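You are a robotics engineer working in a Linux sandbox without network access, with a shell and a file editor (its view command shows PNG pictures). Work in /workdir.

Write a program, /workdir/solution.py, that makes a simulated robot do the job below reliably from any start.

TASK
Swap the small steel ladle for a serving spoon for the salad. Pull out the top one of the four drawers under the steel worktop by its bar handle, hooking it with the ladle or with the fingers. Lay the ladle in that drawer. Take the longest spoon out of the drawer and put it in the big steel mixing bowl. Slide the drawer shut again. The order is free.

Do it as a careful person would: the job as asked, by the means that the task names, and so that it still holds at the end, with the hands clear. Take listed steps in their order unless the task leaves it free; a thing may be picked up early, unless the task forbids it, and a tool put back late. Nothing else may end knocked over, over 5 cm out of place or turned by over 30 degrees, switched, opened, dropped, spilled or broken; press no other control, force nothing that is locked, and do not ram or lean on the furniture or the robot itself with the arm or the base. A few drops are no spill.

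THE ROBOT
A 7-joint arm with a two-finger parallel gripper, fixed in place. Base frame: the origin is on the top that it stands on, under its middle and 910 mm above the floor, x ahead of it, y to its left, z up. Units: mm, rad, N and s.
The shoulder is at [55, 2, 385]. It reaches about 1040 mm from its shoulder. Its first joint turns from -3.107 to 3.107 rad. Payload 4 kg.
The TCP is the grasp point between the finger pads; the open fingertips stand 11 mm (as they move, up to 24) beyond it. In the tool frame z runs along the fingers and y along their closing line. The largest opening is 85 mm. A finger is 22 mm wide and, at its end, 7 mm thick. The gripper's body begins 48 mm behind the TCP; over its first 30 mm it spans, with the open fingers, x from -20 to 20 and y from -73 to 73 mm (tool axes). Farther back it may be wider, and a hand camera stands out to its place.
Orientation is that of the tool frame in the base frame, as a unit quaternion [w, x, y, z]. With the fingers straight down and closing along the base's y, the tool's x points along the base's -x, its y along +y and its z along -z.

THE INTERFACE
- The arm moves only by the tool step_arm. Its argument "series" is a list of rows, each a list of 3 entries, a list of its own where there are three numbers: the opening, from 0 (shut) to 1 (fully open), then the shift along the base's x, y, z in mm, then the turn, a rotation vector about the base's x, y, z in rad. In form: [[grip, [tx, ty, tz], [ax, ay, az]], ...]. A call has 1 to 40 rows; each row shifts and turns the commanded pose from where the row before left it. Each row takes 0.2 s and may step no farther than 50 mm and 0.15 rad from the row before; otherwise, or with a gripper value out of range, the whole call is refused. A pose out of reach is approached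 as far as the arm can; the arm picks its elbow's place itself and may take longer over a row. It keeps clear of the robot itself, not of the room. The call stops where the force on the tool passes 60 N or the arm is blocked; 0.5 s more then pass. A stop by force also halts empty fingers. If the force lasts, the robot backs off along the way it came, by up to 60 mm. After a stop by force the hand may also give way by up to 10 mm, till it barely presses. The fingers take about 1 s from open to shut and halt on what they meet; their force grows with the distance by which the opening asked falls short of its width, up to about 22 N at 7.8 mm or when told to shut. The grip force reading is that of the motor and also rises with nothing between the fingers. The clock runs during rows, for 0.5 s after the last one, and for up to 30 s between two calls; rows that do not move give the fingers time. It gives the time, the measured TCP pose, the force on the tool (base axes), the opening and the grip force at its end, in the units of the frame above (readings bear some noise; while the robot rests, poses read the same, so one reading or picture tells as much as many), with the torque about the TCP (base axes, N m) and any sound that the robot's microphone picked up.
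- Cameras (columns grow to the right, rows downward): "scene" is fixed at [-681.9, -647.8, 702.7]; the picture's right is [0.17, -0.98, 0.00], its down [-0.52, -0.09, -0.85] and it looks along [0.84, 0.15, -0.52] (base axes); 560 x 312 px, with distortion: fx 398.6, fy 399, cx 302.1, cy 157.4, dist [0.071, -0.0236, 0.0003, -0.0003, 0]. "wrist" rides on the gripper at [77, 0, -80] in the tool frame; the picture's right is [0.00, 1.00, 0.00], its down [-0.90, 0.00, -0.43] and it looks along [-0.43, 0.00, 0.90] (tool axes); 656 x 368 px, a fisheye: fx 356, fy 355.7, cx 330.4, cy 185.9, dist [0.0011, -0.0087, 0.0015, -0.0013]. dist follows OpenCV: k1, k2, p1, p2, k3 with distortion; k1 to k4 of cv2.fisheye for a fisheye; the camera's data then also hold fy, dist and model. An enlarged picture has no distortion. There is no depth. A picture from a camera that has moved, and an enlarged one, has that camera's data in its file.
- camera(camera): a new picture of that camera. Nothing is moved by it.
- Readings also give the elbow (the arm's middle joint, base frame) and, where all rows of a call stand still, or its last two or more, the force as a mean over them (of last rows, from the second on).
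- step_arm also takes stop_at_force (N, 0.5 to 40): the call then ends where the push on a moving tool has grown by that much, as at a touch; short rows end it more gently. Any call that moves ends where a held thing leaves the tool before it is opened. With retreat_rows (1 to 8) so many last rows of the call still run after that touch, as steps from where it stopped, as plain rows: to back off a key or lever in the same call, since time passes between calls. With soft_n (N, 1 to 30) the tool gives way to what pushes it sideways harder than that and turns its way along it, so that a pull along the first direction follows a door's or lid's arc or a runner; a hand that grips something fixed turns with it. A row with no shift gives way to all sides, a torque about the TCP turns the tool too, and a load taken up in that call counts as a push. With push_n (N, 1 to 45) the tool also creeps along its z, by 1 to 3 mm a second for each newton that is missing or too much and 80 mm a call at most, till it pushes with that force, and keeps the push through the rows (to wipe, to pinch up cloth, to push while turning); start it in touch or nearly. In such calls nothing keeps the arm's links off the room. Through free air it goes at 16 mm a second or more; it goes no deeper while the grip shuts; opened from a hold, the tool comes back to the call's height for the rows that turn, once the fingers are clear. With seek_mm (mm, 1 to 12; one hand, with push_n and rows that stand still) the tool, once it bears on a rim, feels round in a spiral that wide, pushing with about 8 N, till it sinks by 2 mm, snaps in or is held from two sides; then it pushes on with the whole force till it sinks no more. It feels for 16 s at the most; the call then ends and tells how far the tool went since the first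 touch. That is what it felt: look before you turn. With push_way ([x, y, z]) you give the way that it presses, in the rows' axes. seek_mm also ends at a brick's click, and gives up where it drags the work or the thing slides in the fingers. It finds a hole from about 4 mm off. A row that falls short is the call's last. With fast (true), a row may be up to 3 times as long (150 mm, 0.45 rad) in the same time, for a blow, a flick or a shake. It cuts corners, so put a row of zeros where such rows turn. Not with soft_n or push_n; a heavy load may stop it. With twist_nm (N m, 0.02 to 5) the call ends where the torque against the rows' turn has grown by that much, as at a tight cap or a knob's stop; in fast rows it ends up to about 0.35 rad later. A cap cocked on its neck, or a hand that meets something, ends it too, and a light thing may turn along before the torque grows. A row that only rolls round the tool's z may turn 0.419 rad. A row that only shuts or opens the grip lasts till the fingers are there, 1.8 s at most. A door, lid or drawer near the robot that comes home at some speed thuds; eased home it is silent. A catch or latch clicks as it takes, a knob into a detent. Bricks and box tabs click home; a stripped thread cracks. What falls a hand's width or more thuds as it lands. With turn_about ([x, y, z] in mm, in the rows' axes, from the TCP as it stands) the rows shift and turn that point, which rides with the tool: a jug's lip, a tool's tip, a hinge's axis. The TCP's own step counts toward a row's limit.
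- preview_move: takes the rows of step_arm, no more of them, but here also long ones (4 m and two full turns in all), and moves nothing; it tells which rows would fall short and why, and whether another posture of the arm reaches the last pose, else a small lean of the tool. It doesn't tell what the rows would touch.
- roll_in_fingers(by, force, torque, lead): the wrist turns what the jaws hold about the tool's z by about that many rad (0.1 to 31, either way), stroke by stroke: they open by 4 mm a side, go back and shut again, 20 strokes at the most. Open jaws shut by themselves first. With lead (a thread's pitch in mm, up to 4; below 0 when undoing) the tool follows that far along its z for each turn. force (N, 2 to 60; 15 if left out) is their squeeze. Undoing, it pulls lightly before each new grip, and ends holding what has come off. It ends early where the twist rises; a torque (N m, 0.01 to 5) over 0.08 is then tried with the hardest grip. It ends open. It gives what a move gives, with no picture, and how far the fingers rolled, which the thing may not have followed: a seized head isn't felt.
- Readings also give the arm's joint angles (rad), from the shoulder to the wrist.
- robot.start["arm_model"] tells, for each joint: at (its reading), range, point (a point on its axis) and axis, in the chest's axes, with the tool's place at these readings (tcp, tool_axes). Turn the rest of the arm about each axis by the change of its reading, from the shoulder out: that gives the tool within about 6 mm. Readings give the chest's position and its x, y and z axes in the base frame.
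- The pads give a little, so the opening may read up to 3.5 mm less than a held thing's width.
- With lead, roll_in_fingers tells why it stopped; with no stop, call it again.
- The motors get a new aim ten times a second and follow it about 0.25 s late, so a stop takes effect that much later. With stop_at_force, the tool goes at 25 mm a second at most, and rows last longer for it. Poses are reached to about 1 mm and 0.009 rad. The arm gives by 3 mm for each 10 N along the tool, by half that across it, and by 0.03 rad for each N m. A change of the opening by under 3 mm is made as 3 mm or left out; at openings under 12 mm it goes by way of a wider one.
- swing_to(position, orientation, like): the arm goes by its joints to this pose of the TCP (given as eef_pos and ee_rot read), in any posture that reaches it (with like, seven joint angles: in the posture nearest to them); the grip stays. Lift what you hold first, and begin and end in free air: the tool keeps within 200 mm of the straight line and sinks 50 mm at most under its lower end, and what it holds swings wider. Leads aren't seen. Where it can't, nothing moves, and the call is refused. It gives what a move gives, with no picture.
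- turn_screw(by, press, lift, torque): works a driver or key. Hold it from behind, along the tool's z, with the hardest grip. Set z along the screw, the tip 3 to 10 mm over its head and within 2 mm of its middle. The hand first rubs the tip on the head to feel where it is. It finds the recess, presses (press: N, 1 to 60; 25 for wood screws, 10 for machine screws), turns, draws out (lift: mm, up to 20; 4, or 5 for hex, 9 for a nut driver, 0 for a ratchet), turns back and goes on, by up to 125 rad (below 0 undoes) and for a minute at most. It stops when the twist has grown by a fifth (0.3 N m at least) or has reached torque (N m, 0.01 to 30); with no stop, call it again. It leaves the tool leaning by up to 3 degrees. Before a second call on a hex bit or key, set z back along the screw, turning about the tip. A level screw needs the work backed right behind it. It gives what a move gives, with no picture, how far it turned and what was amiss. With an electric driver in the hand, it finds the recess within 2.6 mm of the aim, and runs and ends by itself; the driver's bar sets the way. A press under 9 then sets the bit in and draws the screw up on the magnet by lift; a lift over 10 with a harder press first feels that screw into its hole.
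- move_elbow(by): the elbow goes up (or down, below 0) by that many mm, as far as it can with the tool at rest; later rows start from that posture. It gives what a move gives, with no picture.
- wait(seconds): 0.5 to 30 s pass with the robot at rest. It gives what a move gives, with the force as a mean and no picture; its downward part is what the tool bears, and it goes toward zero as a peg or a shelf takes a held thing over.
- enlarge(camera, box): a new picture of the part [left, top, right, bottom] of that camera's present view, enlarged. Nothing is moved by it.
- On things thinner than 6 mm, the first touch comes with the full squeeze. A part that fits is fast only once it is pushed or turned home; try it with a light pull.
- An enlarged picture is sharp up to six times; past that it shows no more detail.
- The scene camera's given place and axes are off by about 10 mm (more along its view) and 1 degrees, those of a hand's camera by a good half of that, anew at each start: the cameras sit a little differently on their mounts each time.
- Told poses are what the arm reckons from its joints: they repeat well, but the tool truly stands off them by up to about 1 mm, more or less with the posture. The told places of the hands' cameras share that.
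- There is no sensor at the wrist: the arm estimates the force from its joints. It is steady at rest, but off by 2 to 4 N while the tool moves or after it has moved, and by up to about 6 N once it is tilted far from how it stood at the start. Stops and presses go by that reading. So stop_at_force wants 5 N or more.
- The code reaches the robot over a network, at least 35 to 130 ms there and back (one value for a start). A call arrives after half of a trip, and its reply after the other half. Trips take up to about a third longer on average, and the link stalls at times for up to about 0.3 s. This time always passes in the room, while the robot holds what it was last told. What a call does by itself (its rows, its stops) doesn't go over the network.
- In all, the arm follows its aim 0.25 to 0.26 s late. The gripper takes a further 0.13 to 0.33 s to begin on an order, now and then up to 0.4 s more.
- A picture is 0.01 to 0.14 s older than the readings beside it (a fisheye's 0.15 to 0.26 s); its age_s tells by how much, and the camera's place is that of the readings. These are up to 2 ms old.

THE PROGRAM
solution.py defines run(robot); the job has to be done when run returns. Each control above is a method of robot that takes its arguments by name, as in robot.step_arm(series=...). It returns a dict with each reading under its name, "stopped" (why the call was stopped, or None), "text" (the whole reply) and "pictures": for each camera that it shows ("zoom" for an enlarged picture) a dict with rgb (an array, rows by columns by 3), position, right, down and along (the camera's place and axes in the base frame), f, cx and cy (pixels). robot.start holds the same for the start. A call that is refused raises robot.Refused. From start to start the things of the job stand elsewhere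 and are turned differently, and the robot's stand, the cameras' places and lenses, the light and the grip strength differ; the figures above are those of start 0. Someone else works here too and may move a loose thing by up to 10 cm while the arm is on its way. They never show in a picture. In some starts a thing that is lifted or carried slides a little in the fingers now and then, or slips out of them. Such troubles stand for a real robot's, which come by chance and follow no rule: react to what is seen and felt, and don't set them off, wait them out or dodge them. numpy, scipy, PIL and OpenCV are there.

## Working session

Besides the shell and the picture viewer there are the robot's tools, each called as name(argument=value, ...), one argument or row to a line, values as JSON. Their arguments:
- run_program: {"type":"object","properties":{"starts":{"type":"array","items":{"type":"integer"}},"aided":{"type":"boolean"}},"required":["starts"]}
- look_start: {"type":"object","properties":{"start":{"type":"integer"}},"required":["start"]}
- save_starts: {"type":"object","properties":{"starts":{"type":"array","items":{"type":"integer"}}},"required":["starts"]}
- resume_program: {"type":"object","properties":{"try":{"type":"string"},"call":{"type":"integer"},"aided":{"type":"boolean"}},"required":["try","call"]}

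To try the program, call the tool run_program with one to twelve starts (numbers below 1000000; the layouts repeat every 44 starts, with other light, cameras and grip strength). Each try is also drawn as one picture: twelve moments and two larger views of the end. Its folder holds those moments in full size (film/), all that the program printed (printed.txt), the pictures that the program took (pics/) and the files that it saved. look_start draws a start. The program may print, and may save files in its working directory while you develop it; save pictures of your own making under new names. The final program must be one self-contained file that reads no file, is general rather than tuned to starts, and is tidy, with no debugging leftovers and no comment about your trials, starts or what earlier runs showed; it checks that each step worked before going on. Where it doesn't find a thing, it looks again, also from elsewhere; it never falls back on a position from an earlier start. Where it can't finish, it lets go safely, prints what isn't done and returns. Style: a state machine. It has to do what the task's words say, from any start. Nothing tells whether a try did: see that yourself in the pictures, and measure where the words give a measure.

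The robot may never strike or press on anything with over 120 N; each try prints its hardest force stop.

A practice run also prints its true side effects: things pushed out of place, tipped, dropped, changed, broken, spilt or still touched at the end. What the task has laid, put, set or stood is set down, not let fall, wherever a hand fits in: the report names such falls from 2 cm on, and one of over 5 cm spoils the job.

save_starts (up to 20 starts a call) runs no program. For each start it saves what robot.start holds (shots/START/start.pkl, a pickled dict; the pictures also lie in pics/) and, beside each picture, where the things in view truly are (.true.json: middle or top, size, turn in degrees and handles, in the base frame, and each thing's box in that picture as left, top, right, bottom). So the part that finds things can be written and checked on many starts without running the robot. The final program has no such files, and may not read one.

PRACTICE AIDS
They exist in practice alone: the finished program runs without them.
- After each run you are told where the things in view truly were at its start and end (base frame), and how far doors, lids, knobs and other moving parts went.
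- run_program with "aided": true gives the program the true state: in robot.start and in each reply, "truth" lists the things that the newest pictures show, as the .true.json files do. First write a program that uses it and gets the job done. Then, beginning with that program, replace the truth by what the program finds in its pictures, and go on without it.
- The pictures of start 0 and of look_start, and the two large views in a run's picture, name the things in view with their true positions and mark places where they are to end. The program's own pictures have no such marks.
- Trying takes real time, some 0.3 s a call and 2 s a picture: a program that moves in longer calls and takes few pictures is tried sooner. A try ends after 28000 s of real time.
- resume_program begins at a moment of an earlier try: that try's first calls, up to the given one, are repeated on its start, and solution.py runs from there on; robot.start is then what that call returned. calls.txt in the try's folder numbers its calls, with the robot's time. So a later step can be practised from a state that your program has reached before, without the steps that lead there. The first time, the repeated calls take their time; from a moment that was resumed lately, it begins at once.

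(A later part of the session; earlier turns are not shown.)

```bash
cd /workdir && cat dev/p_plan.py
```

```text
# ---------------------------------------------------------------- the things and the room

class Shape:
    """A utensil as it lies on its back: u runs towards its head, v across it and z up from the top.

    The handle has rows of u, half width and z. The head is its rim, shrunk by some scale at each depth.
    grips are the u at which to take it and rolls the ways in which it may lie, the likely ones first. It rolls by
    most_roll at the most, and each radian of roll counts by roll_cost against what a picture shows.
    """

    def __init__(self, name, handle, end, rim, inward, rings, grips, rolls, most_roll, roll_cost):
        self.name, self.handle, self.rim, self.inward = name, np.array(handle, float), rim, np.array(inward, float)
        self.grips, self.rolls, self.most_roll, self.roll_cost = np.array(grips, float), rolls, most_roll, roll_cost
        middle = (rim.min(axis=0) + rim.max(axis=0)) / 2
        self.head = np.vstack([middle + scale * (rim - middle) + depth * self.inward for depth, scale in rings])
        sides = self.sides(np.linspace(*self.handle[[0, -1], 0], 14))
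        self.points = np.vstack([*sides, end, self.head[::max(len(rim) // 12, 1)]])
        self.tips = np.array([self.spine(self.handle[0, 0]), middle])

    def half_width(self, u):
        return np.interp(u, *self.handle[:, :2].T)

    def spine(self, u):
        return np.stack([u, 0 * u, np.interp(u, *self.handle[:, ::2].T)], axis=-1)

    def sides(self, u, toward=UP):
        """The handle's two edges as seen from this way; its cross section is an oval, 2.5 mm thick."""
        radii = np.column_stack([0 * u, self.half_width(u), 0 * u + 1.25])
        stretched = radii * [0, toward[2], -toward[1]]
        edge = radii * stretched / (np.linalg.norm(stretched, axis=1, keepdims=True) + 1e-9)
        return [self.spine(u) + side * edge for side in (1, -1)]


def circle(centre, normal, radius):
    angles = np.linspace(0, 2 * np.pi, 49)
    return centre + radius * np.column_stack([np.cos(angles), np.sin(angles)]) @ axes_from(normal, [1, 0, 0])[:, :2].T


def mirrored(half):
    """The closed curve made of this half and its mirror image."""
    half = np.array(half, float)
    return np.vstack([half, half[::-1] * [1, -1, 1], half[:1]])


LADLE = Shape("ladle", [(-90, 9.4, 27.6), (-50, 6.8, 19.4), (10, 5, 6.4), (36, 4.4, 2.7), (62, 5.2, 1.2)],
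              end=mirrored([(-100, 9, 16), (-78, 8, 0)]), rim=circle([73.7, 0, 29.8], [-0.961, 0, 0.276], 28.3),
              inward=(0.961, 0, -0.276), rings=((0, 1), (10, 0.95), (17, 0.87), (22, 0.75), (24.4, 0.62)),
              grips=(-15, -35, -55), rolls=((0,), (0.7, -0.7), (1.4, -1.4, 2.2, -2.2, 3.14)),
              most_roll=np.inf, roll_cost=0.02)
SPOON = Shape("spoon", [(-131, 6, 2), (-121, 8.1, 2.3), (-99, 7.5, 2.6), (-49, 6.1, 8), (0, 3.8, 15.5), (30, 3.2, 18.5),
                        (53, 4.8, 17)], end=mirrored([(-132, 4, 0), (-112, 8, 0)]),
              rim=mirrored([(55.4, 5.4, 14.5), (59, 12.3, 14.4), (63.8, 18.3, 14.2), (70.7, 23.8, 14.3),
                            (80.5, 28.2, 14.5), (92.4, 29.3, 14.8), (104, 27.7, 15.2), (116, 23.3, 15.9),
                            (127, 16.6, 16.1), (135.2, 8, 16.4)]),
              inward=(0, 0, -1), rings=((0, 1), (7, 0.7), (12.5, 0.42), (15, 0.05)),
              grips=(12, -28, 28, -8, -48, -68), rolls=((0,), (0.28, -0.28)), most_roll=0.38, roll_cost=0.1)


class Utensil:
    """A shape at a place."""

    def __init__(self, shape, origin, axes):
        self.shape, self.origin, self.axes = shape, np.asarray(origin, float), axes

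    @classmethod
    def lying(cls, shape, place, bearing, roll=0.0, rise=0.0):
        """At rest on a level top, the middle of its handle over this place and its head towards this bearing.

        Its handle may be propped up by the angle rise.
        """
        rolled = turn([1, 0, 0], roll)
        points = shape.points @ rolled.T
        a, b = (part[part[:, 2].argmin()] for part in (points[points[:, 0] < 0], points[points[:, 0] > 0]))
        axes = turn(UP, bearing) @ turn([0, 1, 0], np.arctan2(b[2] - a[2], b[0] - a[0]) + rise) @ rolled
        return cls(shape, place - axes @ shape.spine(0.0) * [1, 1, 0] - (shape.points @ axes[2]).min() * UP, axes)

    def at(self, local):
        return self.origin + np.asarray(local) @ self.axes.T

    def ends(self):
        """The end of the handle and the middle of the head."""
        return self.at(self.shape.tips)

    def rest(self):
        """The place, bearing and roll of a lying utensil."""
        place = np.append(self.at(self.shape.spine(0.0))[:2], self.at(self.shape.points)[:, 2].min())
        return place, np.arctan2(self.axes[1, 0], self.axes[0, 0]), np.arctan2(*self.axes[2, 1:])

    def ground(self):
        """The height of the top that a lying utensil is on: the drawer's floor or the worktop."""
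        return FLOOR if self.origin[2] < FLOOR / 2 else 0.0

    def in_tool(self, p, R):
        return Utensil(self.shape, R.T @ (self.origin - p), R.T @ self.axes)

    def carried(self, p, R):
        """Where a utensil given in tool axes is while the tool is at this pose."""
        return Utensil(self.shape, p + R @ self.origin, R @ self.axes)

    def tool_pose(self, goal):
        """The tool pose that brings a utensil given in tool axes to goal."""
        R = goal.axes @ self.axes.T
        return goal.origin - R @ self.origin, R


class Bowl:
    """The mixing bowl: the middle of its foot, and its axes, since it may stand a little tilted on something."""

    def __init__(self, place, tilt=(0.0, 0.0)):
        self.foot = np.array([place[0], place[1], 40 * np.hypot(*tilt)])
        self.axes = Rotation.from_rotvec([*tilt, 0]).as_matrix()
        self.top = self.foot + BOWL_HEIGHT * self.axes[:, 2]

    def holding(self, thing, bearing):
        """A thing given in the bowl's axes, turned round in the bowl to this bearing."""
        return thing.carried(self.foot, self.axes @ turn(UP, bearing))


BOWL_RADIUS, BOWL_HEIGHT = 129.0, 125.0
BOWL_OVERHANG = 75.0        # how far its rim stands out over its foot
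BOWL_PROFILE = np.array([(0, 4), (55, 4), (80, 20), (100, 45), (114, 80), (123, 122), (130, 124)], float)
FLOOR, WALL_TOP, HALF_WIDTH, FRONT_WALL, BACK_WALL = -150.0, -73.0, 254.0, 74.0, 560.0      # inside the shut top drawer
BAR_HEIGHT, DRAWER_PITCH = -113.0, 144.0
EDGE = 18.0                 # the worktop's edge, behind the shut drawer's bar
SHUT, UNLATCHED, FULL_PULL = 6.0, 120.0, 472.0      # how far the drawer is out
COLUMN_RADIUS = 65.0        # the arm's own foot
HANDLE_OPENING = 32.0
PICK_OPENING = 36.0
CLOSING_STEPS = (PICK_OPENING, 27.0, 20.0)
HOVER = 130.0
SAG = 35.0                  # how far a held thing may come to hang out of place


class Room:
    """What is known of the furniture and the things, and how clear of it all the hand is."""

    def __init__(self, arm):
        self.arm = arm
        self.frame = None           # its origin lies over the middle of the shut drawer's handle
        self.pulled = 0.0
        self.bowl = None
        self.ladle = None
        self.spoon_in_bowl = None
        self.first_floor_map = None     # the drawer's floor before the ladle was first lifted

    def drawer_floor(self):
        """Two opposite corners of the drawer's floor."""
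        return np.array([(-HALF_WIDTH, FRONT_WALL - self.pulled), (HALF_WIDTH, BACK_WALL - self.pulled)])

    def boxes(self):
        """Worktop, cabinets under and over it, the drawer's front and walls, and other things on the top."""
        out = self.pulled
        return [((-2000, EDGE, -40), (2000, 900, 0)),
                ((-2000, 40, -900), (-HALF_WIDTH, 900, -40)),
                ((HALF_WIDTH, 40, -900), (2000, 900, -40)),
                ((-290, 40, -900), (290, 900, -160)),
                ((-290, 55, -62), (290, 900, -40)),
                ((-2000, 430, 580), (2000, 900, 1300)),
                ((-290, 40 - out, -190), (290, 59 - out, -43)),
                ((-270, 40 - out, -190), (270, FRONT_WALL - out, WALL_TOP)),
                ((-270, 40 - out, -190), (-HALF_WIDTH, 40, WALL_TOP)),
                ((HALF_WIDTH, 40 - out, -190), (270, 40, WALL_TOP)),
                ((-270, BACK_WALL - out, -190), (270, 900, WALL_TOP)),
                ((-2000, -20, 0), (2000, 900, 135)) if self.bowl is None else ((-2000, 400, 0), (2000, 900, 320))]

    def gaps(self, points, resting):
        """The distance of each point from the room; resting points may touch what things lie on."""
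        local = self.frame.local(points)
        gaps = [box_distance(local, low, high) for low, high in self.boxes()]
        gaps[0] = np.where(resting & (local[:, 1] > EDGE) & (local[:, 2] > -10), np.inf, gaps[0])
        gaps.append(np.where(resting | (local[:, 1] < 40 - self.pulled), np.inf, local[:, 2] - FLOOR))
        gaps.append(segment_distance(points, self.arm.shoulder * [1, 1, 0], self.arm.shoulder) - COLUMN_RADIUS)
        if self.bowl is not None:
            x, y, z = ((points - self.bowl.foot) @ self.bowl.axes).T
            section = np.column_stack([np.hypot(x, y), z])
            gaps += [segment_distance(section, a, b) - 3 for a, b in zip(BOWL_PROFILE, BOWL_PROFILE[1:])]
        if self.spoon_in_bowl is not None:
            gaps.append(segment_distance(points, *self.spoon_in_bowl.ends()) - 15)
        return np.min(gaps, axis=0)

    def clearance(self, p, R, opening, held=None):
        """The gap between the room and the hand with what it holds."""
        centres, radii = self.arm.balls(p, R, opening)
        gap = (self.gaps(centres, radii < 5.5) - radii).min()
        if held is not None:
            gap = min(gap, self.gaps(held.carried(p, R).at(held.shape.points), np.array(True)).min())
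        return float(gap)

    def clear(self, poses, opening, gap, held=None):
        """Whether the hand with what it holds keeps this gap all along the straight moves through these poses."""
        return all(self.clearance(*pose, opening, held) > gap for pose in itertools.chain(poses, between(poses, 8)))

    def headroom(self, p, R, opening, held=None):
        """The height of the hand and what it holds over the worktop, where other things may stand."""
        centres, radii = hand_balls(p, R, opening)
        points = centres - radii[:, None] * UP
        if held is not None:
            points = np.vstack([points, held.carried(p, R).at(held.shape.points)])
        local = self.frame.local(points)
        return local[local[:, 1] > EDGE, 2].min(initial=np.inf)

    def berth(self, p, R, opening, held=None):
        """The gap from the hand and what it holds to the bowl, which, if empty, may by now stand 100 mm aside."""
        if self.bowl is None:
            return np.inf
        centres, radii = hand_balls(p, R, opening)
        if held is not None:
            points = held.carried(p, R).at(held.shape.points)
            centres, radii = np.vstack([centres, points]), np.append(radii, np.full(len(points), SAG))
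        x, y, z = (centres - self.bowl.top).T
        beside = np.maximum(np.hypot(x, y) - BOWL_RADIUS - 100 * (self.spoon_in_bowl is None),
                            EDGE - BOWL_OVERHANG - self.frame.local(centres)[:, 1])
        return (np.where((beside > 0) & (z > 0), np.hypot(beside, z), np.maximum(beside, z)) - radii).min()


# ---------------------------------------------------------------- planning

class HandleMoves:
    """Tool poses at the drawer's bar. slope turns the tool about the bar, lean tips it along the bar."""

    def __init__(self, arm, room):
        self.arm, self.room = arm, room
        self.side = np.sign(np.dot(room.frame.origin - arm.shoulder, room.frame.x))

    def way(self, lean, slope):
        frame = self.room.frame
        return frame.x * self.side * np.sin(lean) + (frame.y * np.sin(slope) - UP * np.cos(slope)) * np.cos(lean)

    def bar(self, offset, pulled):
        return self.room.frame.at(-offset * self.side, -pulled, BAR_HEIGHT)

    def pinch(self, lean, slope, pulled):
        """The bar between the pads, the upper finger behind it."""
        z = self.way(lean, slope)
        return self.bar(25, pulled) - 8 * z, axes_from(z, self.room.frame.x * self.side)

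    def hook(self, pulled, gap=0.0):
        """The shut fingers between the bar and the drawer's front."""
        R = axes_from(self.way(0.45, np.interp(pulled, (140, 240), (0.3, 0.05))), -self.room.frame.y)
        return self.bar(52, pulled) - (17 + gap) * R[:, 0] - 11 * R[:, 2], R

    def push(self, lean, pulled, gap=0.0):
        """The shut fingers against the bar's outer side."""
        R = axes_from(self.way(lean, np.interp(pulled, (120, 320), (0.45, 0.0))), -self.room.frame.y)
        return self.bar(78, pulled) + (17 + gap) * R[:, 0] - 8 * R[:, 2], R

    def pinch_angles(self, pulled):
        """The most upright pinch that clears the worktop and stays in reach up to pulled."""
        for lean, slope in itertools.product(np.radians(np.arange(25, 56, 5)), np.radians(np.arange(40, 76, 2.5))):
            p, R = self.pinch(lean, slope, self.room.pulled)
            if (self.room.clearance(p, R, HANDLE_OPENING) > 6
                    and self.arm.reaches((p - 100 * R[:, 2], R), (p, R), self.pinch(lean, slope, pulled))):
                return lean, slope
        raise Trouble("the drawer's handle is out of reach")

    def push_lean(self, pulled):
        """The most upright push that is in reach from a drawer this far out till it is shut, or None."""
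        return next((lean for lean in (0.35, 0.52, 0.7) if self.arm.reaches(
            *(self.push(lean, out, gap=9) for out in np.linspace(pulled, -20, 8)), spare=4)), None)

    def longest_pull(self):
        """How far the drawer can be drawn out and still be pushed back."""
        return next(pulled for pulled in np.arange(FULL_PULL, -1, -4)
                    if pulled == 0 or self.arm.reaches(self.hook(pulled), spare=4) and self.push_lean(pulled + 3))


def grasps(arm, room, thing, grips, spare):
    """Grasps across a handle with the fingertips spare mm over the top that it lies on.

    grips are pairs of a place on the handle and its cost. Cheap, upright and roomy grasps come first.
    """
    shape, (place, bearing, _), options, tight = thing.shape, thing.rest(), [], []
    way, head = heading(bearing), thing.at(shape.head)
    for pitch, roll, camera_side in itertools.product(np.arange(-44, 45, 4), np.arange(-44, 45, 4), (1, -1)):
        R = axes_from(turn(way, np.radians(roll)) @ turn(np.cross(UP, way), np.radians(pitch)) @ -UP, way * camera_side)
        cost = (abs(pitch) + 2.2 * abs(roll) + (shape is SPOON and camera_side == 1) * 40
                - 4 * np.dot(R[:, 0], level(place)))
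        options += [(cost + more, u, R) for u, more in grips]
    for _, u, R in sorted(options, key=lambda option: option[0]):
        p = thing.at(shape.spine(u)) - 12 * R[:, 2]
        if not arm.reaches((p, R)):
            continue
        lowest = min(lowest_point(p, R, opening) for opening in (CLOSING_STEPS[-1], 8))
        p = p + R[:, 2] * (max(place[2] + spare, thing.at(shape.spine(u))[2] - 26) - lowest) / R[2, 2]
        deepest = max(np.dot(thing.at(side[0]) - p, R[:, 2]) for side in shape.sides(np.array([u])))
        way_out = retreat(p, R, HOVER)
        if (deepest < tip_reach(8) - 4.5 and room.clear(way_out, PICK_OPENING, 4)
                and min(hand_gap(p - back * R[:, 2], R, PICK_OPENING, head) for back in (0, 15, 30, 45)) > 4
                and arm.reaches(*way_out[::-1], (p + 50 * UP, R))):
            if room.clear(way_out, PICK_OPENING, 8):
                yield p, R
            else:
                tight.append((p, R))
    yield from tight


def plan_lift(arm, room, held, p, R, height):
    """Tool poses that raise a held thing from where it lay, drawing it from under the worktop or the bowl first."""
    frame, start = room.frame, min(room.clearance(p, R, 12, held), 8) - 1
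    slanting = ((p + 35 * UP - out * frame.y, R) for out in (0, 15, 30))
    loose = next((pose for pose in slanting if room.clear([(p, R), pose], 12, start, held)), None)
    if loose is None:
        return None
    for out, aside, tip in sorted(itertools.product(np.arange(-20, 221, 20), (0, -30, 30, -70, 70), (0, 0.25, -0.25)),
                                  key=lambda option: abs(option[0]) + 2 * abs(option[1]) + 200 * abs(option[2])):
        free = (loose[0] + 100 * abs(tip) * UP - out * frame.y + aside * frame.x, turn(frame.x, tip) @ R)
        if room.clearance(*free, 12, held) > 10:
            top = (arm.raised(*free, height), free[1])
            if (top[0] is not None and arm.reaches((p, R), free, top, spare=4)
                    and room.clear([top, free], 12, 10, held) and room.clear([free, loose], 12, start, held)):
                return [loose, free, top]
    return None


@functools.lru_cache(maxsize=None)
def leaning_spoon(lean, roll, skew=0.0):
    """The spoon in a bowl at the origin: its handle just over the rim at +x, its head just over the inner wall."""
    axes = turn(UP, np.pi + skew) @ turn([0, 1, 0], lean) @ turn([1, 0, 0], roll)
    origins = [BOWL_RADIUS - 4, 0, BOWL_HEIGHT + 4] - SPOON.spine(np.arange(-125.0, 20)) @ axes.T
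    x, y, z = np.moveaxis(origins[:, None] + SPOON.head @ axes.T, -1, 0)
    return Utensil(SPOON, origins[np.argmax(np.all(z > np.interp(np.hypot(x, y), *BOWL_PROFILE.T) + 2, axis=1))], axes)


def plan_lean(arm, room, held):
    """The tool pose that leans the spoon in the bowl with its handle out of the way, or None."""
    options, bearings = [], np.arange(0, 2 * np.pi, 0.175)
    for lean, roll, bearing in itertools.product((0.67, 0.78), (0, 0.17, -0.17, 0.35, -0.35), bearings):
        goal = room.bowl.holding(leaning_spoon(lean, roll), bearing)
        p, R = held.tool_pose(goal)
        joints, end = arm.posture(p, R, spare=4), goal.ends()[0]
        depth = room.frame.local(end)[1]
        if joints is None or depth > 370 or np.hypot(*(end - arm.shoulder)[:2]) < 140:
            continue
        near_ladle = 0 if room.ladle is None else max(260 - np.hypot(*(end - room.ladle.origin)[:2]), 0)
        strain = (0.5 * abs(joints[4]) + np.interp(abs(joints[6]), (2, 2.65, 2.9), (0, 1.3, 6))
                  + max(0.8 - joints[3], 0) + 3 * max(0.6 - joints[5], 0))
        options.append((12 * lean + 4 * abs(roll) + strain + (max(EDGE + 100 - depth, 0) + near_ladle) / 60, p, R))
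    for _, p, R in sorted(options, key=lambda option: option[0]):
        way = [(p + 160 * UP, R), *retreat(p, R, 110)]
        if arm.reaches(*way, spare=4) and room.clear(way, 30, 7):
            return p, R
    return None


def plan_lay(arm, room, thing, held, floor_map):
    """The tool pose that lays a thing, turned as little as can be, on a roomy part of the drawer's floor; or None."""
    frame, options, (_, bearing_now, roll_now) = room.frame, [], thing.rest()
    fingers = (grid((-11, 12, 22), (-25, 26, 50), (15, 16)) - held.origin) @ held.axes
    places = grid((-230, 231, 10), (FRONT_WALL + 16 - room.pulled, EDGE - 20, 10), (FLOOR, FLOOR + 1))
    places = frame.origin + places @ frame.axes.T
    for bearing, more_roll in itertools.product(np.arctan2(frame.x[1], frame.x[0]) + np.radians(np.arange(0, 360, 15)),
                                                (0, 0.25, -0.25, 0.5, -0.5)):
        lying = Utensil.lying(held.shape, np.zeros(3), bearing, roll_now + more_roll)
        p, R = held.tool_pose(lying)
        drop = max(2 - lowest_point(p, R, PICK_OPENING), 0)
        footprints = places[:, None] + lying.at(np.vstack([held.shape.points, fingers]))
        from_bowl = np.linalg.norm((footprints - room.bowl.top)[..., :2], axis=-1) - BOWL_RADIUS - SAG / 2
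        gaps = np.minimum(floor_map.gap(frame.local(footprints)[..., :2]), from_bowl).min(axis=1)
        cost = 3 * np.arccos(np.cos(bearing - bearing_now)) + 30 * abs(more_roll) + drop
        options += [(cost - min(gaps[i], 40) - gaps[i] / 10, places[i] + p + drop * UP, R)
                    for i in np.flatnonzero((gaps > 4) & (drop < 10) & arm.spans(places + p, R))]
    for _, p, R in sorted(options, key=lambda option: option[0]):
        way_in, way_out = [(p + (130 - p[2]) * UP, R), (p + 20 * UP, R)], retreat(p, R, 120)
        if (arm.reaches(*between(way_in, 25), *way_out) and room.clear(way_out, PICK_OPENING, 4)
                and room.clear(way_in, PICK_OPENING, 10, held)):
            return p, R
    return None


# A way to draw a thing along: the tool's pose and opening at the thing, its shift and its axes after that, its way off.
Drag = collections.namedtuple("Drag", "p R opening shift last_R away")


def plan_fetch(arm, room, thing):
    """The longest drag of a thing on the worktop, towards the robot or else away from the bowl; or None.

    The head is between the fingers. A hand at full stretch rights itself on the way, lest the wrist go straight.
    """
    head, handle = thing.at(thing.shape.head), thing.at(thing.shape.spine(np.arange(-80.0, 50, 5)))
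    middle, from_edge = (head.min(axis=0) + head.max(axis=0)) / 2, room.frame.local(thing.ends())[:, 1].min() - EDGE
    ways = [way for way in (level(arm.shoulder - middle), level(thing.origin - room.bowl.foot))
            if np.ptp(head @ np.cross(UP, way)) < 68]
    drags = ((100, 0), (70, 0), (45, 0), (60, 0.15), (60, 0.25), (25, 0), (30, 0.25))
    for way, (length, righting), lean, (back, up), camera_side in itertools.product(
            ways, drags, np.arange(0, 1.1, 0.02), ((6, 0), (14, 0), (10, 10)), (-1, 1)):
        R, last_R = (axes_from(-UP * np.cos(a) - way * np.sin(a), camera_side * way) for a in (lean, lean - righting))
        p = middle - back * R[:, 2] + up * UP
        poses = [(p + 80 * UP, R), (p, R), (p + length * way, last_R), (p + length * way + 80 * UP, last_R)]
        if (-length * np.dot(way, room.frame.y) < max(from_edge - 15, 5) and arm.reaches(*poses, spare=4)
                and lowest_point(p, R, 30) > 1.5 and hand_gap(p, R, FULL_OPENING, np.vstack([head, handle])) > 4
                and room.clear(poses, FULL_OPENING, 6)
                and room.clearance(p + length * way, R, FULL_OPENING, thing.in_tool(p, R)) > 8):
            return Drag(p, R, FULL_OPENING, length * way, last_R, 80 * UP)
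    return None


def plan_draw(arm, room, thing):
    """A drag lengthwise out from under the worktop, with the handle between the fingers; or None."""
    way = heading(thing.rest()[1])
    outward = -np.dot(way, room.frame.y)
    if abs(outward) < 0.7 or room.frame.local(thing.ends())[:, 1].max() < EDGE:
        return None
    shift = 70 * np.sign(outward) * way + 2 * UP
    for p, R in itertools.islice(grasps(arm, room, thing, [(u, abs(u - 12) / 4) for u in thing.shape.grips], 3.5), 40):
        poses = [(p, R), *retreat(p + shift, R, HOVER)]
        if arm.reaches(*poses) and room.clearance(*poses[1], 12, thing.in_tool(p, R)) > 4 and room.clear(poses, 28, 4):
            return Drag(p, R, 28.0, shift, R, -HOVER * R[:, 2])
    return None


def plan_rake(arm, room, thing):
    """A drag into the open part of the drawer, with the shut fingertips behind the handle or in the head; or None."""
    frame, shape, options, (place, bearing, _) = room.frame, thing.shape, [], thing.rest()
    local = frame.local(place)[:2]
    to_open = frame.axes[:, :2] @ (np.clip(local, (-120, FRONT_WALL + 100 - room.pulled), (120, -80)) - local)
    way = heading(bearing + np.pi / 2)
    if abs(np.dot(way, to_open)) < 10:
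        return None
    way *= np.sign(np.dot(way, to_open))
    spots = [(abs(u) / 60 + (24 - behind) / 4, thing.at(shape.spine(u)), behind)
             for u in np.linspace(12, shape.handle[0, 0] + 15, 4) for behind in (24, 16)]
    if np.dot(thing.axes[2], shape.inward) < -0.7:
        spots.append((0.3, thing.ends()[1], 0))
    for back, aside, spin in grid((0, 1.3, 0.2), (-0.9, 1, 0.3), (0, 6.2, np.pi / 12)):
        z = unit(aside * np.cross(UP, way) - back * way - UP)
        R = turn(z, spin) @ axes_from(z, way)
        options += [(cost + back + abs(aside), spot - behind * np.hypot(1, back) * way, R)
                    for cost, spot, behind in spots]
    for _, spot, R in sorted(options, key=lambda option: option[0]):
        p = spot + R[:, 2] * (max(spot[2] - 10, FLOOR + 1.5) - lowest_point(spot, R, 0)) / R[2, 2]
        poses = retreat(p, R, HOVER)[::-1] + retreat(p + 45 * way, R, HOVER)
        centres, radii = hand_balls(p, R, 0)
        over_others = np.all((centres[:, 2] - radii)[radii > 6.5] > FLOOR + 24)
        if over_others and arm.reaches(*poses) and room.clear(poses, 0, 7):
            return Drag(p, R, 0.0, 45 * way, R, -HOVER * R[:, 2])
    return None


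def plan_view(arm, room, target, distance, way=-UP):
    """A tool pose from which the hand camera looks at target as nearly this way as it can."""
    out, options = level(target - arm.shoulder), []
    for lean, spin in itertools.product((0, 0.2, -0.2, 0.4, -0.4, 0.65, 0.9, 1.2), np.radians(np.arange(0, 360, 20))):
        along = unit(unit(way) + lean * out)
        p, R = camera_pose(target - distance * along, along, turn(along, spin) @ axes_from(along, UP + out)[:, 0])
        joints = arm.posture(p, R)
        if joints is not None:
            options.append((8 * abs(lean) + 0.6 * abs(joints[4]) + 0.25 * abs(joints[6] - arm.joints[6])
                            + 2 * max(0.7 - joints[5], 0) + max(1 - room.berth(p, R, FULL_OPENING) / 20, 0), p, R))
    for _, p, R in sorted(options, key=lambda option: option[0]):
        if room.clearance(p, R, FULL_OPENING) > 30 and room.headroom(p, R, FULL_OPENING) > 90:
            return p, R
    return None


# A way to a pose: the place to rise to, the arch of the way across, and the place to come down from.
Route = collections.namedtuple("Route", "start arch goal")


def plan_route(arm, room, p, R, held=None):
    """The lowest roomy route to a pose, else the roomiest; or None.

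    Close to its ends a way may be about as tight as they are.
    """
    def gaps(poses):
        measures = room.clearance, room.headroom, room.berth
        return np.array([[measure(*pose, arm.opening, held) for measure in measures] for pose in poses])

    if not arm.reaches((p, R), spare=2) or room.clearance(p, R, arm.opening, held) < 0:
        return None
    ends, routes = [(arm.p, arm.R), (p, R)], []
    at_ends = gaps(ends) - 3
    for arch, height in itertools.product((0.0, 0.3), (-np.inf, 60, 130, 200, 270, 340, 410)):
        start, goal = (arm.raised(*end, height) for end in ends)
        if start is None or goal is None:
            continue
        first = arm.posture(start, arm.R, spare=4) if start[2] > arm.p[2] else arm.joints
        across = [arm.tool_pose(joints) for joints in joint_path(first, arm.posture(goal, R, spare=2), arch, 16)]
        poses = list(between([ends[0], (start, arm.R), *across, ends[1]], 15))
        on_way = gaps(poses)
        if np.all(on_way > np.minimum(at_ends.min(axis=0), (10, 60, -np.inf))):
            from_ends = np.array([[[pose_distance(pose, end)] for end in ends] for pose in poses])
            wanted = np.minimum((at_ends + 0.25 * from_ends).min(axis=1), (25, 90, 25))
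            lack = np.maximum(wanted - on_way, 0).sum(axis=0) @ (3, 1, 1)
            routes.append((lack + 10 * len(routes), Route(start, arch, goal)))
            if lack < 10:
                break
    return min(routes, key=lambda route: route[0])[1] if routes else None
```

```bash
cd /workdir && cat dev/head.txt dev/p_motion.py; cat dev/resume_fetch.py dev/mkresume.py dev/plain.py; cat /tmp/pr2.py
```

```text
"""Swaps the small ladle on the worktop for the longest spoon in the top drawer.

A state machine (Job) finds the counter, the drawer, the bowl and the utensils by matching their outlines to
pictures of the hand camera. It opens the drawer by its bar, leans the spoon in the mixing bowl, lays the ladle on a
free part of the drawer's floor and shuts the drawer. Every state checks its result; after trouble the hand gets
clear, looks again and tries anew. Units are mm, rad and N; a tool pose is a place p and axes R in the base frame.
"""
import collections
import contextlib
import copy
import enum
import functools
import itertools

import cv2
import numpy as np
from scipy import ndimage, optimize
from scipy.spatial.transform import Rotation

UP = np.array([0.0, 0.0, 1.0])
FULL_OPENING = 85.0
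EMPTY = 0.8                 # shut fingers that read less than this hold nothing
JOINT_AXES = (UP, (0, 1, 0), -UP, (0, 1, 0), -UP, (0, 1, 0), -UP)
CAMERA_PLACE = np.array([77.0, 0.0, -80.2])
CAMERA_AXES = np.array([[0.0, -0.9025, -0.4307], [1.0, 0.0, 0.0], [0.0, -0.4307, 0.9025]])


class Trouble(Exception):
    """A step did not work."""


class OutOfReach(Trouble):
    """The arm cannot get to a pose."""


# ---------------------------------------------------------------- geometry

def unit(v):
    v = np.asarray(v, float)
    return v / np.linalg.norm(v)


def level(v):
    """The horizontal unit vector under v."""
    return unit([v[0], v[1], 0.0])


def heading(angle):
    return np.array([np.cos(angle), np.sin(angle), 0.0])


def turn(axis, angle):
    return Rotation.from_rotvec(unit(axis) * angle).as_matrix()


def axes_from(z, x):
    """Right-handed axes with this z, and with x as near as it can be to the given one."""
    z = unit(z)
    x = unit(x - z * np.dot(x, z))
    return np.column_stack([x, np.cross(z, x), z])


def camera_pose(eye, along, top):
    """The tool pose in which the hand camera at eye looks that way over the fingers, its picture's top to top."""
    along = unit(along)
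    down = unit(along * np.dot(top, along) - top)
    R = np.column_stack([np.cross(down, along), down, along]) @ turn([1, 0, 0], -0.13) @ CAMERA_AXES.T
    return eye - R @ CAMERA_PLACE, R


def pose_distance(a, b):
    """How far apart two poses are, with a turn counted at 100 mm a radian."""
    return np.linalg.norm(a[0] - b[0]) + 100 * np.arccos(np.clip((np.vdot(a[1], b[1]) - 1) / 2, -1, 1))


def between(poses, step):
    """Poses about step mm apart on the straight moves from each of the poses to the next."""
    for (p0, R0), (p, R) in zip(poses, poses[1:]):
        spin = Rotation.from_matrix(R @ R0.T).as_rotvec()
        count = int(max(np.linalg.norm(p - p0), 150 * np.linalg.norm(spin)) / step) + 1
        for share in np.arange(1, count + 1) / count:
            yield p0 + share * (p - p0), Rotation.from_rotvec(share * spin).as_matrix() @ R0


def joint_path(first, last, arch, count):
    """So many postures on the way from first to last, with the arm raised at its shoulder by arch half way."""
    shares = np.arange(1, count + 1)[:, None] / count
    return first + shares * (last - first) - arch * (1 - np.abs(2 * shares - 1)) * np.eye(7)[1]


def retreat(p, R, distance):
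    """A tool pose, and the pose this far back from it."""
    return [(p, R), (p - distance * R[:, 2], R)]


def grid(*ranges):
    """All combinations of values from these ranges, as rows."""
    return np.stack(np.meshgrid(*(np.arange(*r) for r in ranges), indexing="ij"), axis=-1).reshape(-1, len(ranges))


class Frame:
    """The counter's frame: x to the right along its edge, y into it, z up."""

    def __init__(self, origin, inward):
        self.origin = np.array([origin[0], origin[1], 0.0])
        self.y = level(inward)
        self.x = np.cross(self.y, UP)
        self.axes = np.column_stack([self.x, self.y, UP])

    def at(self, x, y, z):
        return self.origin + self.axes @ np.array([x, y, z], float)

    def local(self, points):
        return (np.asarray(points, float) - self.origin) @ self.axes


# ---------------------------------------------------------------- the hand's shape

def tip_reach(opening):
    """How far the fingertips stand beyond the TCP."""
    return 24.0 - 13.0 * (opening / FULL_OPENING) ** 2


def hand_balls(p, R, opening):
    """Centres and radii of balls that outline fingers, gripper, camera and wrist."""
    half, tip = opening / 2, tip_reach(opening)
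    share = opening / FULL_OPENING
    mirrored = [(7.5, half + 3.5, tip - 3.5, 3.5), (7, half + 5, tip - 20, 5), (13, half + 8, tip - 45, 6),
                (6, half + 25, tip - 51, 7), (4, half / 2 + 41, -47 - 17 * share, 7),
                (4, 56 + 6 * share, -64 - 23 * share, 7), (0, 20, -65, 19)]
    balls = [(sx * x, sy * y, z, r) for x, y, z, r in mirrored for sx in (-1, 1) for sy in (-1, 1)]
    balls += [(36 * np.cos(a), 36 * np.sin(a), -87, 6) for a in np.arange(12) * np.pi / 6]
    balls += [(x, y, z, 7) for x in (-46, 89) for y in (-10, 10) for z in (-88, -110)]
    balls += [(65, 0, z, 15) for z in (-96, -130, -175)]
    balls += [(0, 0, z, r) for z, r in ((-122, 42), (-165, 44), (-210, 46), (-260, 48), (-310, 52))]
    balls = np.array(balls, float)
    return p + balls[:, :3] @ R.T, balls[:, 3]


def lowest_point(p, R, opening):
    centres, radii = hand_balls(p, R, opening)
    return (centres[:, 2] - radii).min()


def hand_gap(p, R, opening, points):
    centres, radii = hand_balls(p, R, opening)
    return (np.linalg.norm(centres - points[:, None], axis=2) - radii).min()


def box_distance(points, low, high):
    beyond = np.maximum(np.asarray(low) - points, points - np.asarray(high))
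    return np.linalg.norm(np.maximum(beyond, 0), axis=1) + np.minimum(beyond.max(axis=1), 0)


def segment_distance(points, a, b):
    share = np.clip((points - a) @ (b - a) / np.dot(b - a, b - a), 0, 1)
    return np.linalg.norm(points - a - share[:, None] * (b - a), axis=1)


# ---------------------------------------------------------------- the arm

class Arm:
    """Moves the tool and keeps the newest readings."""

    def __init__(self, robot):
        self.robot = robot
        model = robot.start["arm_model"]
        points = np.array(model["point"])
        self.shoulder = np.array([*points[0, :2], points[1, 2]]) + robot.start["chest position"]
        self.upper = np.linalg.norm(points[3] - points[1])
        self.fore = np.linalg.norm(points[5] - points[3])
        self.hand = np.linalg.norm(np.array(model["tcp"]) - points[5])
        self.limits = np.array(model["range"])
        self.grip = min(robot.start["opening"] / FULL_OPENING, 1.0)
        self.held = None        # the utensil between the fingers, in tool axes
        self.note(robot.start)

    def note(self, reply):
        w, x, y, z = reply["ee_rot"]
        self.p = np.array(reply["eef_pos"], float)
        self.R = Rotation.from_quat([x, y, z, w]).as_matrix()
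        self.joints = np.array(reply["joint angles"])
        self.opening = reply["opening"]
        self.stopped = reply["stopped"]
        self.clicked = "heard: click" in reply["text"]
        if self.held is not None and self.opening < EMPTY:
            name, self.held = self.held.shape.name, None
            raise Trouble(f"the {name} has left the fingers")

    def spans(self, places, R, spare=10.0):
        """Whether the wrist is neither too far nor too near with the tool at each of these places."""
        wrists = places - self.hand * R[:, 2] - self.shoulder
        distances = np.linalg.norm(wrists, axis=-1)
        return (distances > 290) & (distances < self.upper + self.fore - spare) & (np.hypot(*wrists.T[:2]) > 150)

    def posture(self, p, R, spare=10.0):
        """Joint angles that reach the pose with the elbow up, or None. With less to spare, the wrist rolls farther."""
        if not self.spans(p, R, spare):
            return None
        wrist = p - self.hand * R[:, 2] - self.shoulder
        distance = np.linalg.norm(wrist)
        bend = np.arccos((distance ** 2 - self.upper ** 2 - self.fore ** 2) / (2 * self.upper * self.fore))
        swing = np.arctan2(wrist[1], wrist[0])
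        lean = (np.arctan2(np.hypot(*wrist[:2]), wrist[2])
                - np.arctan2(self.fore * np.sin(bend), self.upper + self.fore * np.cos(bend)))
        rest = (turn(UP, swing) @ turn([0, 1, 0], lean + bend)).T @ R @ np.diag([-1.0, -1.0, 1.0])
        joints = np.array([swing, lean, 0.0, bend, -np.arctan2(rest[1, 2], rest[0, 2]),
                           np.arccos(np.clip(rest[2, 2], -1, 1)), -np.arctan2(rest[2, 1], -rest[2, 0])])
        within = np.all(joints > self.limits[:, 0] + 0.1) and np.all(joints < self.limits[:, 1] - 0.1)
        at_ease = joints[5] > 0.25 and abs(joints[4]) < 2.4 and abs(joints[6]) < 3.0 - 0.035 * spare
        return joints if within and at_ease else None

    def reaches(self, *poses, spare=10.0):
        """Whether all these poses can be reached one after another without the wrist unwinding."""
        postures = [self.posture(p, R, spare) for p, R in poses]
        return (all(q is not None for q in postures)
                and all(np.abs(a - b).max() < 1.5 for a, b in zip(postures, postures[1:])))

    def raised(self, p, R, height):
        """The point over p at this height or more, drawn in towards the robot as far as the reach demands; or None."""
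        if p[2] >= height:
            return p
        points = (p + (height - p[2]) * UP - back * level(p - self.shoulder) for back in range(0, 201, 25))
        return next((point for point in points if self.reaches((point, R), spare=5)), None)

    def balls(self, p, R, opening):
        """Centres and radii of balls that outline the hand and, with the elbow up, the forearm."""
        centres, radii = hand_balls(p, R, opening)
        wrist = p - self.hand * R[:, 2]
        distance, way = np.linalg.norm(wrist - self.shoulder), unit(wrist - self.shoulder)
        along = min((distance ** 2 + self.upper ** 2 - self.fore ** 2) / (2 * distance), self.upper)
        elbow = self.shoulder + along * way + np.sqrt(max(self.upper ** 2 - along ** 2, 0)) * axes_from(way, UP)[:, 0]
        shares = np.linspace(0.15, 1, 6)
        return np.vstack([centres, wrist + np.outer(shares, elbow - wrist)]), np.append(radii, 50 + 20 * shares)

    def tool_pose(self, joints):
        p, R = self.shoulder, np.eye(3)
        for axis, angle, length in zip(JOINT_AXES, joints, (0, self.upper, 0, self.fore, 0, self.hand, 0)):
            R = R @ turn(axis, angle)
            p = p + length * R[:, 2]
        return p, R @ np.diag([-1.0, -1.0, 1.0])

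    def follow(self, poses, step=40.0, start=None, **options):
        """Goes through the poses on straight lines; True if nothing stopped it.

        A tool under load stands off its commanded pose: start then gives that pose.
        """
        rows, (p0, R0) = [], start or (self.p, self.R)
        for p, R in poses:
            shift, spin = p - p0, Rotation.from_matrix(R @ R0.T).as_rotvec()
            count = int(max(np.linalg.norm(shift) / step, np.linalg.norm(spin) / min(0.13, step / 200))) + 1
            rows += [[self.grip, (shift / count).tolist(), (spin / count).tolist()]] * count
            p0, R0 = p, R
        rows += [[self.grip, [0, 0, 0], [0, 0, 0]]] * 2
        for first in range(0, len(rows), 40):
            self.note(self.robot.step_arm(series=rows[first:first + 40], **options))
            if self.stopped:
                return False
        return True

    def miss(self, p, R):
        return pose_distance((self.p, self.R), (p, R))

    def check_free(self):
        if self.stopped:
            raise Trouble("the arm met something on its way")

    def line(self, p, R=None, step=40.0):
        """A straight move through free air."""
        R = self.R if R is None else R
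        for allowed in (3, 6):
            if self.miss(p, R) > allowed:
                self.follow([(p, R)], step)
                self.check_free()
        if self.miss(p, R) > 6:
            raise OutOfReach("the arm fell short of its aim")

    def travel(self, p, R, arch=0.0):
        """A move through free air; a long one goes by the joints, since on a straight line the elbow may swing out."""
        goal = self.posture(p, R, spare=2.0)
        if goal is None:
            raise OutOfReach("a pose is out of reach")
        change = np.abs(goal - self.joints)
        if change.max() > 0.3 or arch:
            count = 1 + int(max(change[:6].max() / 0.7, change[6] / 1.3))
            for joints in joint_path(self.joints, goal, arch, count + count % 2 * (arch > 0)):
                self.swing(joints)
        self.line(p, R)

    def swing(self, joints):
        p, R = self.tool_pose(joints)
        x, y, z, w = Rotation.from_matrix(R).as_quat()
        try:
            self.note(self.robot.swing_to(position=p.tolist(), orientation=[w, x, y, z], like=joints.tolist()))
        except self.robot.Refused:
            self.follow([(p, R)])
        self.check_free()

    def set_opening(self, opening):
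        self.grip = float(np.clip(opening / FULL_OPENING, 0, 1))
        self.note(self.robot.step_arm(series=[[self.grip, [0, 0, 0], [0, 0, 0]]]))
        return self.opening

# ---- dev: resume at TAKE_LADLE
def run(robot):
    s=_pickle.load(open('/workdir/shots/4/start.pkl','rb')) if False else None
    robot.start.setdefault('arm_model',{'range': [[-3.05433, 3.05433], [-2.19911, 2.19911], [-3.05433, 3.05433], [0.03491, 2.53073], [-3.05433, 3.05433], [-2.04204, 2.04204], [-3.05433, 3.05433]], 'point': [[60.0, 0.0, -128.3], [54.8, 1.5, 0.0], [23.7, -80.4, 191.4], [4.7, -166.4, 382.6], [-58.4, -355.4, 320.9], [-93.3, -450.3, 289.6], [-93.1, -450.5, 122.2]],'tcp': [-93.1, -450.5, -19.9]})
    if 'wrist' not in (robot.start.get('pictures') or {}): robot.start['pictures']={'wrist':{'rgb':np.zeros((368,656,3))}}
    j=W.job=Job(Spy(robot)); r=j.room
    j.mount=np.array([-2.57209306e+00,5.30661240e-01,-7.13408482e+00,1.50195312e-03,1.73828125e-03,-6.5e-03])
    r.frame=Frame([411.912,-579.841],[0.70756261,0.70665065,0]); r.pulled=357.59
    r.bowl=Bowl([430.33,-375.63],(0.0091,0.0142))
    r.ladle=Utensil(LADLE,[639.,-664.2,-.6],np.array([[-0.85603635,-0.51687345,-0.00660293],[0.51687148,-0.85606035,0.00213329],[-0.00675515,-0.0015867,0.99997592]]))
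    r.spoon_in_bowl=Utensil(SPOON,[475.32,-336.30,72.96],np.array([[-0.60457248,0.71483921,-0.35142143],[-0.50855882,-0.68595395,-0.52041821],[-0.61307426,-0.13591206,0.77824666]]))
    j.side=np.sign(np.dot(r.frame.origin,r.frame.x)); j.drawer_shut=False
    j.survey=lambda: State.TAKE_LADLE
    try: j.run()
    except Exception as e:
        import traceback; print('CRASH',repr(e),[f'{f.name}:{f.lineno}' for f in traceback.extract_tb(e.__traceback__)][-5:])
    _pickle.dump(dict(finds=W.finds,pics=W.pics),open('finds.pkl','wb'))
"""mkresume.py run call STATE : append a harness that resumes with the job's knowledge at that call"""
exec(open('/workdir/dev/lib.py').read())
R=Run(sys.argv[1]); call=int(sys.argv[2]); best=None
for e in R.finds:
    rooms=[a for a in e['args'] if a[0]=='room']; pics=[x[1] for a in e['args'] if a[0]=='list' for x in a[1] if x[0]=='pic']+[a[1] for a in e['args'] if a[0]=='pic']
    if rooms and pics and R.pics[pics[-1]]['call']<=call: best=e,R.unpack(rooms[0])
e,r=best; L=lambda a:np.round(a,6).tolist()
th=lambda t,n:'None' if t is None else f'Utensil({n},{L(t.origin)},np.array({L(t.axes)}))'
m=pickle.load(open('/workdir/shots/0/start.pkl','rb'))['arm_model']
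print(f'''
def run(robot):
    robot.start.setdefault('arm_model',{m})
    if 'wrist' not in (robot.start.get('pictures') or {{}}): robot.start['pictures']={{'wrist':{{'rgb':np.zeros((368,656,3))}}}}
    j=W.job=Job(Spy(robot)); r=j.room
    j.mount=np.array({L(e['mount'])}); r.frame=Frame({L(r.frame.origin)},{L(r.frame.y)}); r.pulled={float(r.pulled)}
    r.bowl=Bowl({L(r.bowl.foot)},{L(Rotation.from_matrix(r.bowl.axes).as_rotvec()[:2])}); r.ladle={th(r.ladle,'LADLE')}; r.spoon_in_bowl={th(r.spoon_in_bowl,'SPOON')}
    j.side=np.sign(np.dot(r.frame.origin,r.frame.x)); j.drawer_shut=False
    j.survey=lambda: State.{sys.argv[3]}
    try: j.run()
    except Exception as e:
        import traceback; print('CRASH',repr(e),[f'{{f.name}}:{{f.lineno}}' for f in traceback.extract_tb(e.__traceback__)][-5:])
    _pickle.dump(dict(finds=W.finds,pics=W.pics),open('finds.pkl','wb'))
''')
"""replays of tries that saved no finds"""
exec(open('/workdir/dev/lib.py').read())
class Plain:
    def __init__(s,r,pulled):
        s.dir=sorted(glob.glob(f'/workdir/runs/*{r}'))[-1]; s.start=int(s.dir.split('start')[1]); s.arm,s.room=layout(s.start%44); s.room.pulled=pulled
        f=f'/tmp/mount{s.start}.pkl'; W=sorted(glob.glob(s.dir+'/pics/*wrist.png'))
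        if not os.path.exists(f):
            shots=[s.data(x) for x in W[1:6]]; m=find_mount([Picture(x,np.zeros(6),None) for x in shots[:3]+[s.data(W[0])]])
            *down,aside,spun=(Picture(x,m,85.) for x in shots); m=find_turn(down[-1],spun,aside,m); pickle.dump(m,open(f,'wb'))
        s.mount=pickle.load(open(f,'rb'))
    def data(s,f): return {k:v for k,v in load(f).items() if v is not None}
    def pic(s,n): return Picture(s.data(glob.glob(s.dir+f'/pics/{n:03d}_*.png')[0]),s.mount,85.)
def parts(p,room,z,g): return match([unhidden(p,room,z)],functools.partial(utensil_model,g.shape,7.),g.origin,g.axes,1.)[0]
exec(open('/workdir/dev/plain.py').read())
part=int(sys.argv[1]); RISES=(.35,.5,.65,.8)
def best(shape,p,room,rises=RISES): return highest([(None,0)]+[f for rise in rises for f in Scan(shape,p,room,FLOOR,rise).sweep((0,1.4,-1.4,3.14) if shape is LADLE else (0,))])
if part==0:
    R=Plain('061_start1060',357.3); room=R.room
    for n in(177,180,197,211,254):
        p=R.pic(n); t0=time.time(); print(n,[round(float(best(LADLE,p,room,(r,))[1]),2) for r in(.35,.43,.5,.58,.65)],round(time.time()-t0,1),flush=True)
for d in sorted(glob.glob('/workdir/runs/056_*'))[part::2]:
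    R=Run(d.split('/')[-1]); seen=set(); out=[]; t0=time.time()
    for e in R.finds:
        if e['name']=='FloorMap' or e['name']=='find_lying' and e['args'][3][1]==FLOOR:
            A=R.args(e); pics,room=(A[0],A[1]) if e['name']=='FloorMap' else (A[1],A[2])
            for p in pics:
                if p.data['index'] not in seen and len(seen)<6: seen.add(p.data['index']); out.append((p.data['index'],*[round(float(best(s,p,room)[1]),2) for s in(LADLE,SPOON)]))
    print(R.start,out,round(time.time()-t0),flush=True)
```

```bash
cd /workdir && cat dev/edit.py && cat dev/wrap.py | head -80 && sed -n 150,175p runs/061_start1060/calls.txt | cut -c1-200 && cat runs/061_start1060/printed.txt
```

```text
import re
def sub(path,old,new,count=1):
    s=open(path).read(); assert s.count(old)>=1,(path,old[:60]); open(path,'w').write(s.replace(old,new) if count==0 else s.replace(old,new,count))
def repl_def(path,name,new,indent=''):
    """replace a top-level def/class (or a method with indent) by new text"""
    s=open(path).read()
    m=re.search(rf'^({indent}@[^\n]*\n)*{indent}(def|class) {name}\b.*?(?=^\n{{{2 if not indent else 1},}}{indent}\S|^\n\n\S|\Z)',s,re.S|re.M); assert m,name
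    new=new.strip('\n')+'\n' if new.strip() else ''
    rest=s[m.end():]
    if not new: rest=rest.lstrip('\n')
    open(path,'w').write(s[:m.start()]+new+rest)
S,P,J,M=(f'/workdir/dev/p_{n}.py' for n in('see','plan','job','motion'))

# ---- dev wrapper
import json as _json, pickle as _pickle, time as _time, sys as _sys
class W: T={}; npic=0; job=None; finds=[]; pics=[]; state=''; log=None; fake=False
def _truth_frame():
    d=W.T['top drawer']; a=np.array(d['axis']); a=heading(np.round(np.arctan2(a[1],a[0])/np.radians(5))*np.radians(5)); return Frame(np.array(d['handles'][0])-a*d['now'],-a)
def _lying(shape,z):
    t=W.T.get({'spoon':'serving spoon','ladle':'sauce ladle'}[shape.name])
    th=t and true_thing(shape,t)
    return th if th and abs(th.rest()[0][2]-z)<5 else None
class TrueMap:
    def __init__(s,pictures,room):
        s.x0,s.y0=-260,-460; g=np.zeros((250,260),np.uint8); F=room.frame
        cv2.rectangle(g,(3,int((74-room.pulled-s.y0)/2)),(257,int((18-s.y0)/2)),1,-1)
        for t in W.T.values():
            if 'size' in t and 'centre' in t and -160<t['centre'][2]<-100:
                a=heading(np.radians(t['yaw'])); b=np.cross(UP,a); c=np.array(t['centre'])
                P=F.local([c+a*i*t['size'][0]/2+b*j*t['size'][1]/2 for i,j in((1,1),(1,-1),(-1,-1),(-1,1))])[:,:2]
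                cv2.fillPoly(g,[np.round((P-[s.x0,s.y0])/2).astype(np.int32)],0)
        s.d=cv2.distanceTransform(g,cv2.DIST_L2,5)*2
    def gap(s,P):
        i=np.clip(np.round((P-[s.x0,s.y0])/2).astype(int),0,[259,249]); return s.d[i[...,1],i[...,0]]
def _edge(pictures):
    F=_truth_frame(); return Frame(F.at(F.local([0,0,0])[0],0,0),F.y)
def _inbowl(pictures,room):
    t=W.T.get('serving spoon')
    if t is None or t['centre'][2]<20 or np.hypot(*(np.array(t['centre'])-room.bowl.top)[:2])>125: return None
    way=heading(np.radians(t['yaw'])); lean=np.radians(t['tilt']); A=axes_from(UP*np.cos(lean)+way*np.sin(lean),way)
    return Utensil(SPOON,np.array(t['centre'])-10*A[:,2],A)
def _q(t): return t,float(t is not None)
TRUE=dict(find_edge=_edge,
  find_drawers=lambda picture,frame: frame.local(_truth_frame().at(0,0,-113))[0],
  fit_edge=lambda pictures,frame: _truth_frame(),
  find_pull=lambda pictures,frame: W.job.room.pulled if W.fake else W.T['top drawer']['now'],
  find_bowl=lambda pictures,room,near=False: Bowl(W.T['steel mixing bowl']['centre']),
  find_lying=lambda shape,pictures,room,z,expected=None: _q(expected if W.fake and expected else _lying(shape,z)),
  find_in_bowl=lambda pictures,room: room.spoon_in_bowl if W.fake else _inbowl(pictures,room),
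  bowl_shows=lambda picture,room: bool(np.linalg.norm(np.array(W.T['steel mixing bowl']['centre'][:2])-(room.bowl.top+room.bowl.foot)[:2]/2)<10),
  handle_shows=lambda picture,thing: True if W.fake else bool(_differ(true_thing(thing.shape,W.T[{'spoon':'serving spoon','ladle':'sauce ladle'}[thing.shape.name]]),thing)<15),
  FloorMap=TrueMap)
def _differ(a,b):
    if a is None or b is None: return 0. if a is b else 999.
    if isinstance(a,tuple): return _differ(a[0] if a[1]>(LIKELY if b[0] else SURE) else None,b[0])
    if isinstance(a,Frame): return max(abs(np.dot(a.at(x,0,0)-b.origin,b.y)) for x in(-700,0,700))
    if isinstance(a,Utensil): return float(np.linalg.norm(np.subtract(a.ends(),b.ends()),axis=1).max())
    if hasattr(a,'gap'): return 0.
    if isinstance(a,Bowl): return float(np.linalg.norm((a.top+a.foot-b.top-b.foot)[:2])/2)
    if isinstance(b,bool): return float(bool(a)!=b)
    return float(np.linalg.norm(np.subtract(a,b)))
def _pack(x):
    if isinstance(x,Picture): return ('pic',x.data['index'])
    if isinstance(x,(list,tuple)): return ('list',[_pack(y) for y in x])
    if isinstance(x,Room): return ('room',{k:_pack(v) for k,v in vars(x).items() if k!='arm'})
    if isinstance(x,Frame): return ('frame',x.origin,x.y)
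    if isinstance(x,Bowl): return ('bowl',x.foot,Rotation.from_matrix(x.axes).as_rotvec()[:2])
    if isinstance(x,Shape): return ('shape',x.name)
    if isinstance(x,Utensil): return ('thing',x.shape.name,x.origin,x.axes)
    if hasattr(x,'gap'): return ('val',None)
    return ('val',x)
LIMIT=dict(find_edge=12,find_drawers=6,fit_edge=5,find_pull=6,find_bowl=6,find_lying=10,find_in_bowl=30,FloorMap=1,bowl_shows=.5,handle_shows=.5)
def _wrap(name):
    real=globals().get(name)
    def f(*a,**k):
        e=dict(name=name,state=W.state,args=[_pack(x) for x in a],kw=k,mount=None if W.fake else W.job.mount.copy())
        got=true=None; t0=_time.time()
        if MODE!='truth': got=real(*a,**k); e['got']=_pack(got)
        e['time']=_time.time()-t0; e['notes']=list(NOTES); NOTES.clear()
        if W.T:
            true=TRUE[name](*a,**k); e['true']=_pack(true); e['T']=dict(W.T)
        W.finds.append(e)
        if MODE=='truth': return true
        if W.T:
            d=_differ(got,true)
            if d>LIMIT[name]:
                print('?',W.state,name,len(W.finds)-1,'none' if got is None else round(d),np.round(e['notes'][-1],2) if e['notes'] else '')
        return got
    globals()[name]=f
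for _n in TRUE: _wrap(_n)
class Spy:
    def __init__(s,robot):
150 298.7 s swing_to
151 299.8 s wait
152 299.8 s enlarge
153 301.9 s swing_to
154 303.8 s swing_to
155 304.9 s wait
156 304.9 s enlarge
157 319.1 s swing_to
158 321.5 s swing_to
159 322.6 s wait
160 322.6 s enlarge
161 324.7 s swing_to
162 326.6 s swing_to
163 327.6 s wait
164 327.7 s enlarge
165 346.8 s swing_to
166 349.6 s swing_to
167 350.7 s wait
168 350.7 s enlarge
169 358.9 s step_arm
170 360.0 s wait
171 360.0 s enlarge
172 368.9 s swing_to
173 371.1 s swing_to
174 373.2 s swing_to
175 374.3 s wait
LAY_LADLE: the ladle has left the fingers
TAKE_LADLE: the ladle is no longer to be seen
TAKE_LADLE: no grasp of the ladle is in reach
TAKE_LADLE: the ladle is no longer to be seen
TAKE_LADLE: no grasp of the ladle is in reach
TAKE_LADLE: no grasp of the ladle is in reach
Done.
```

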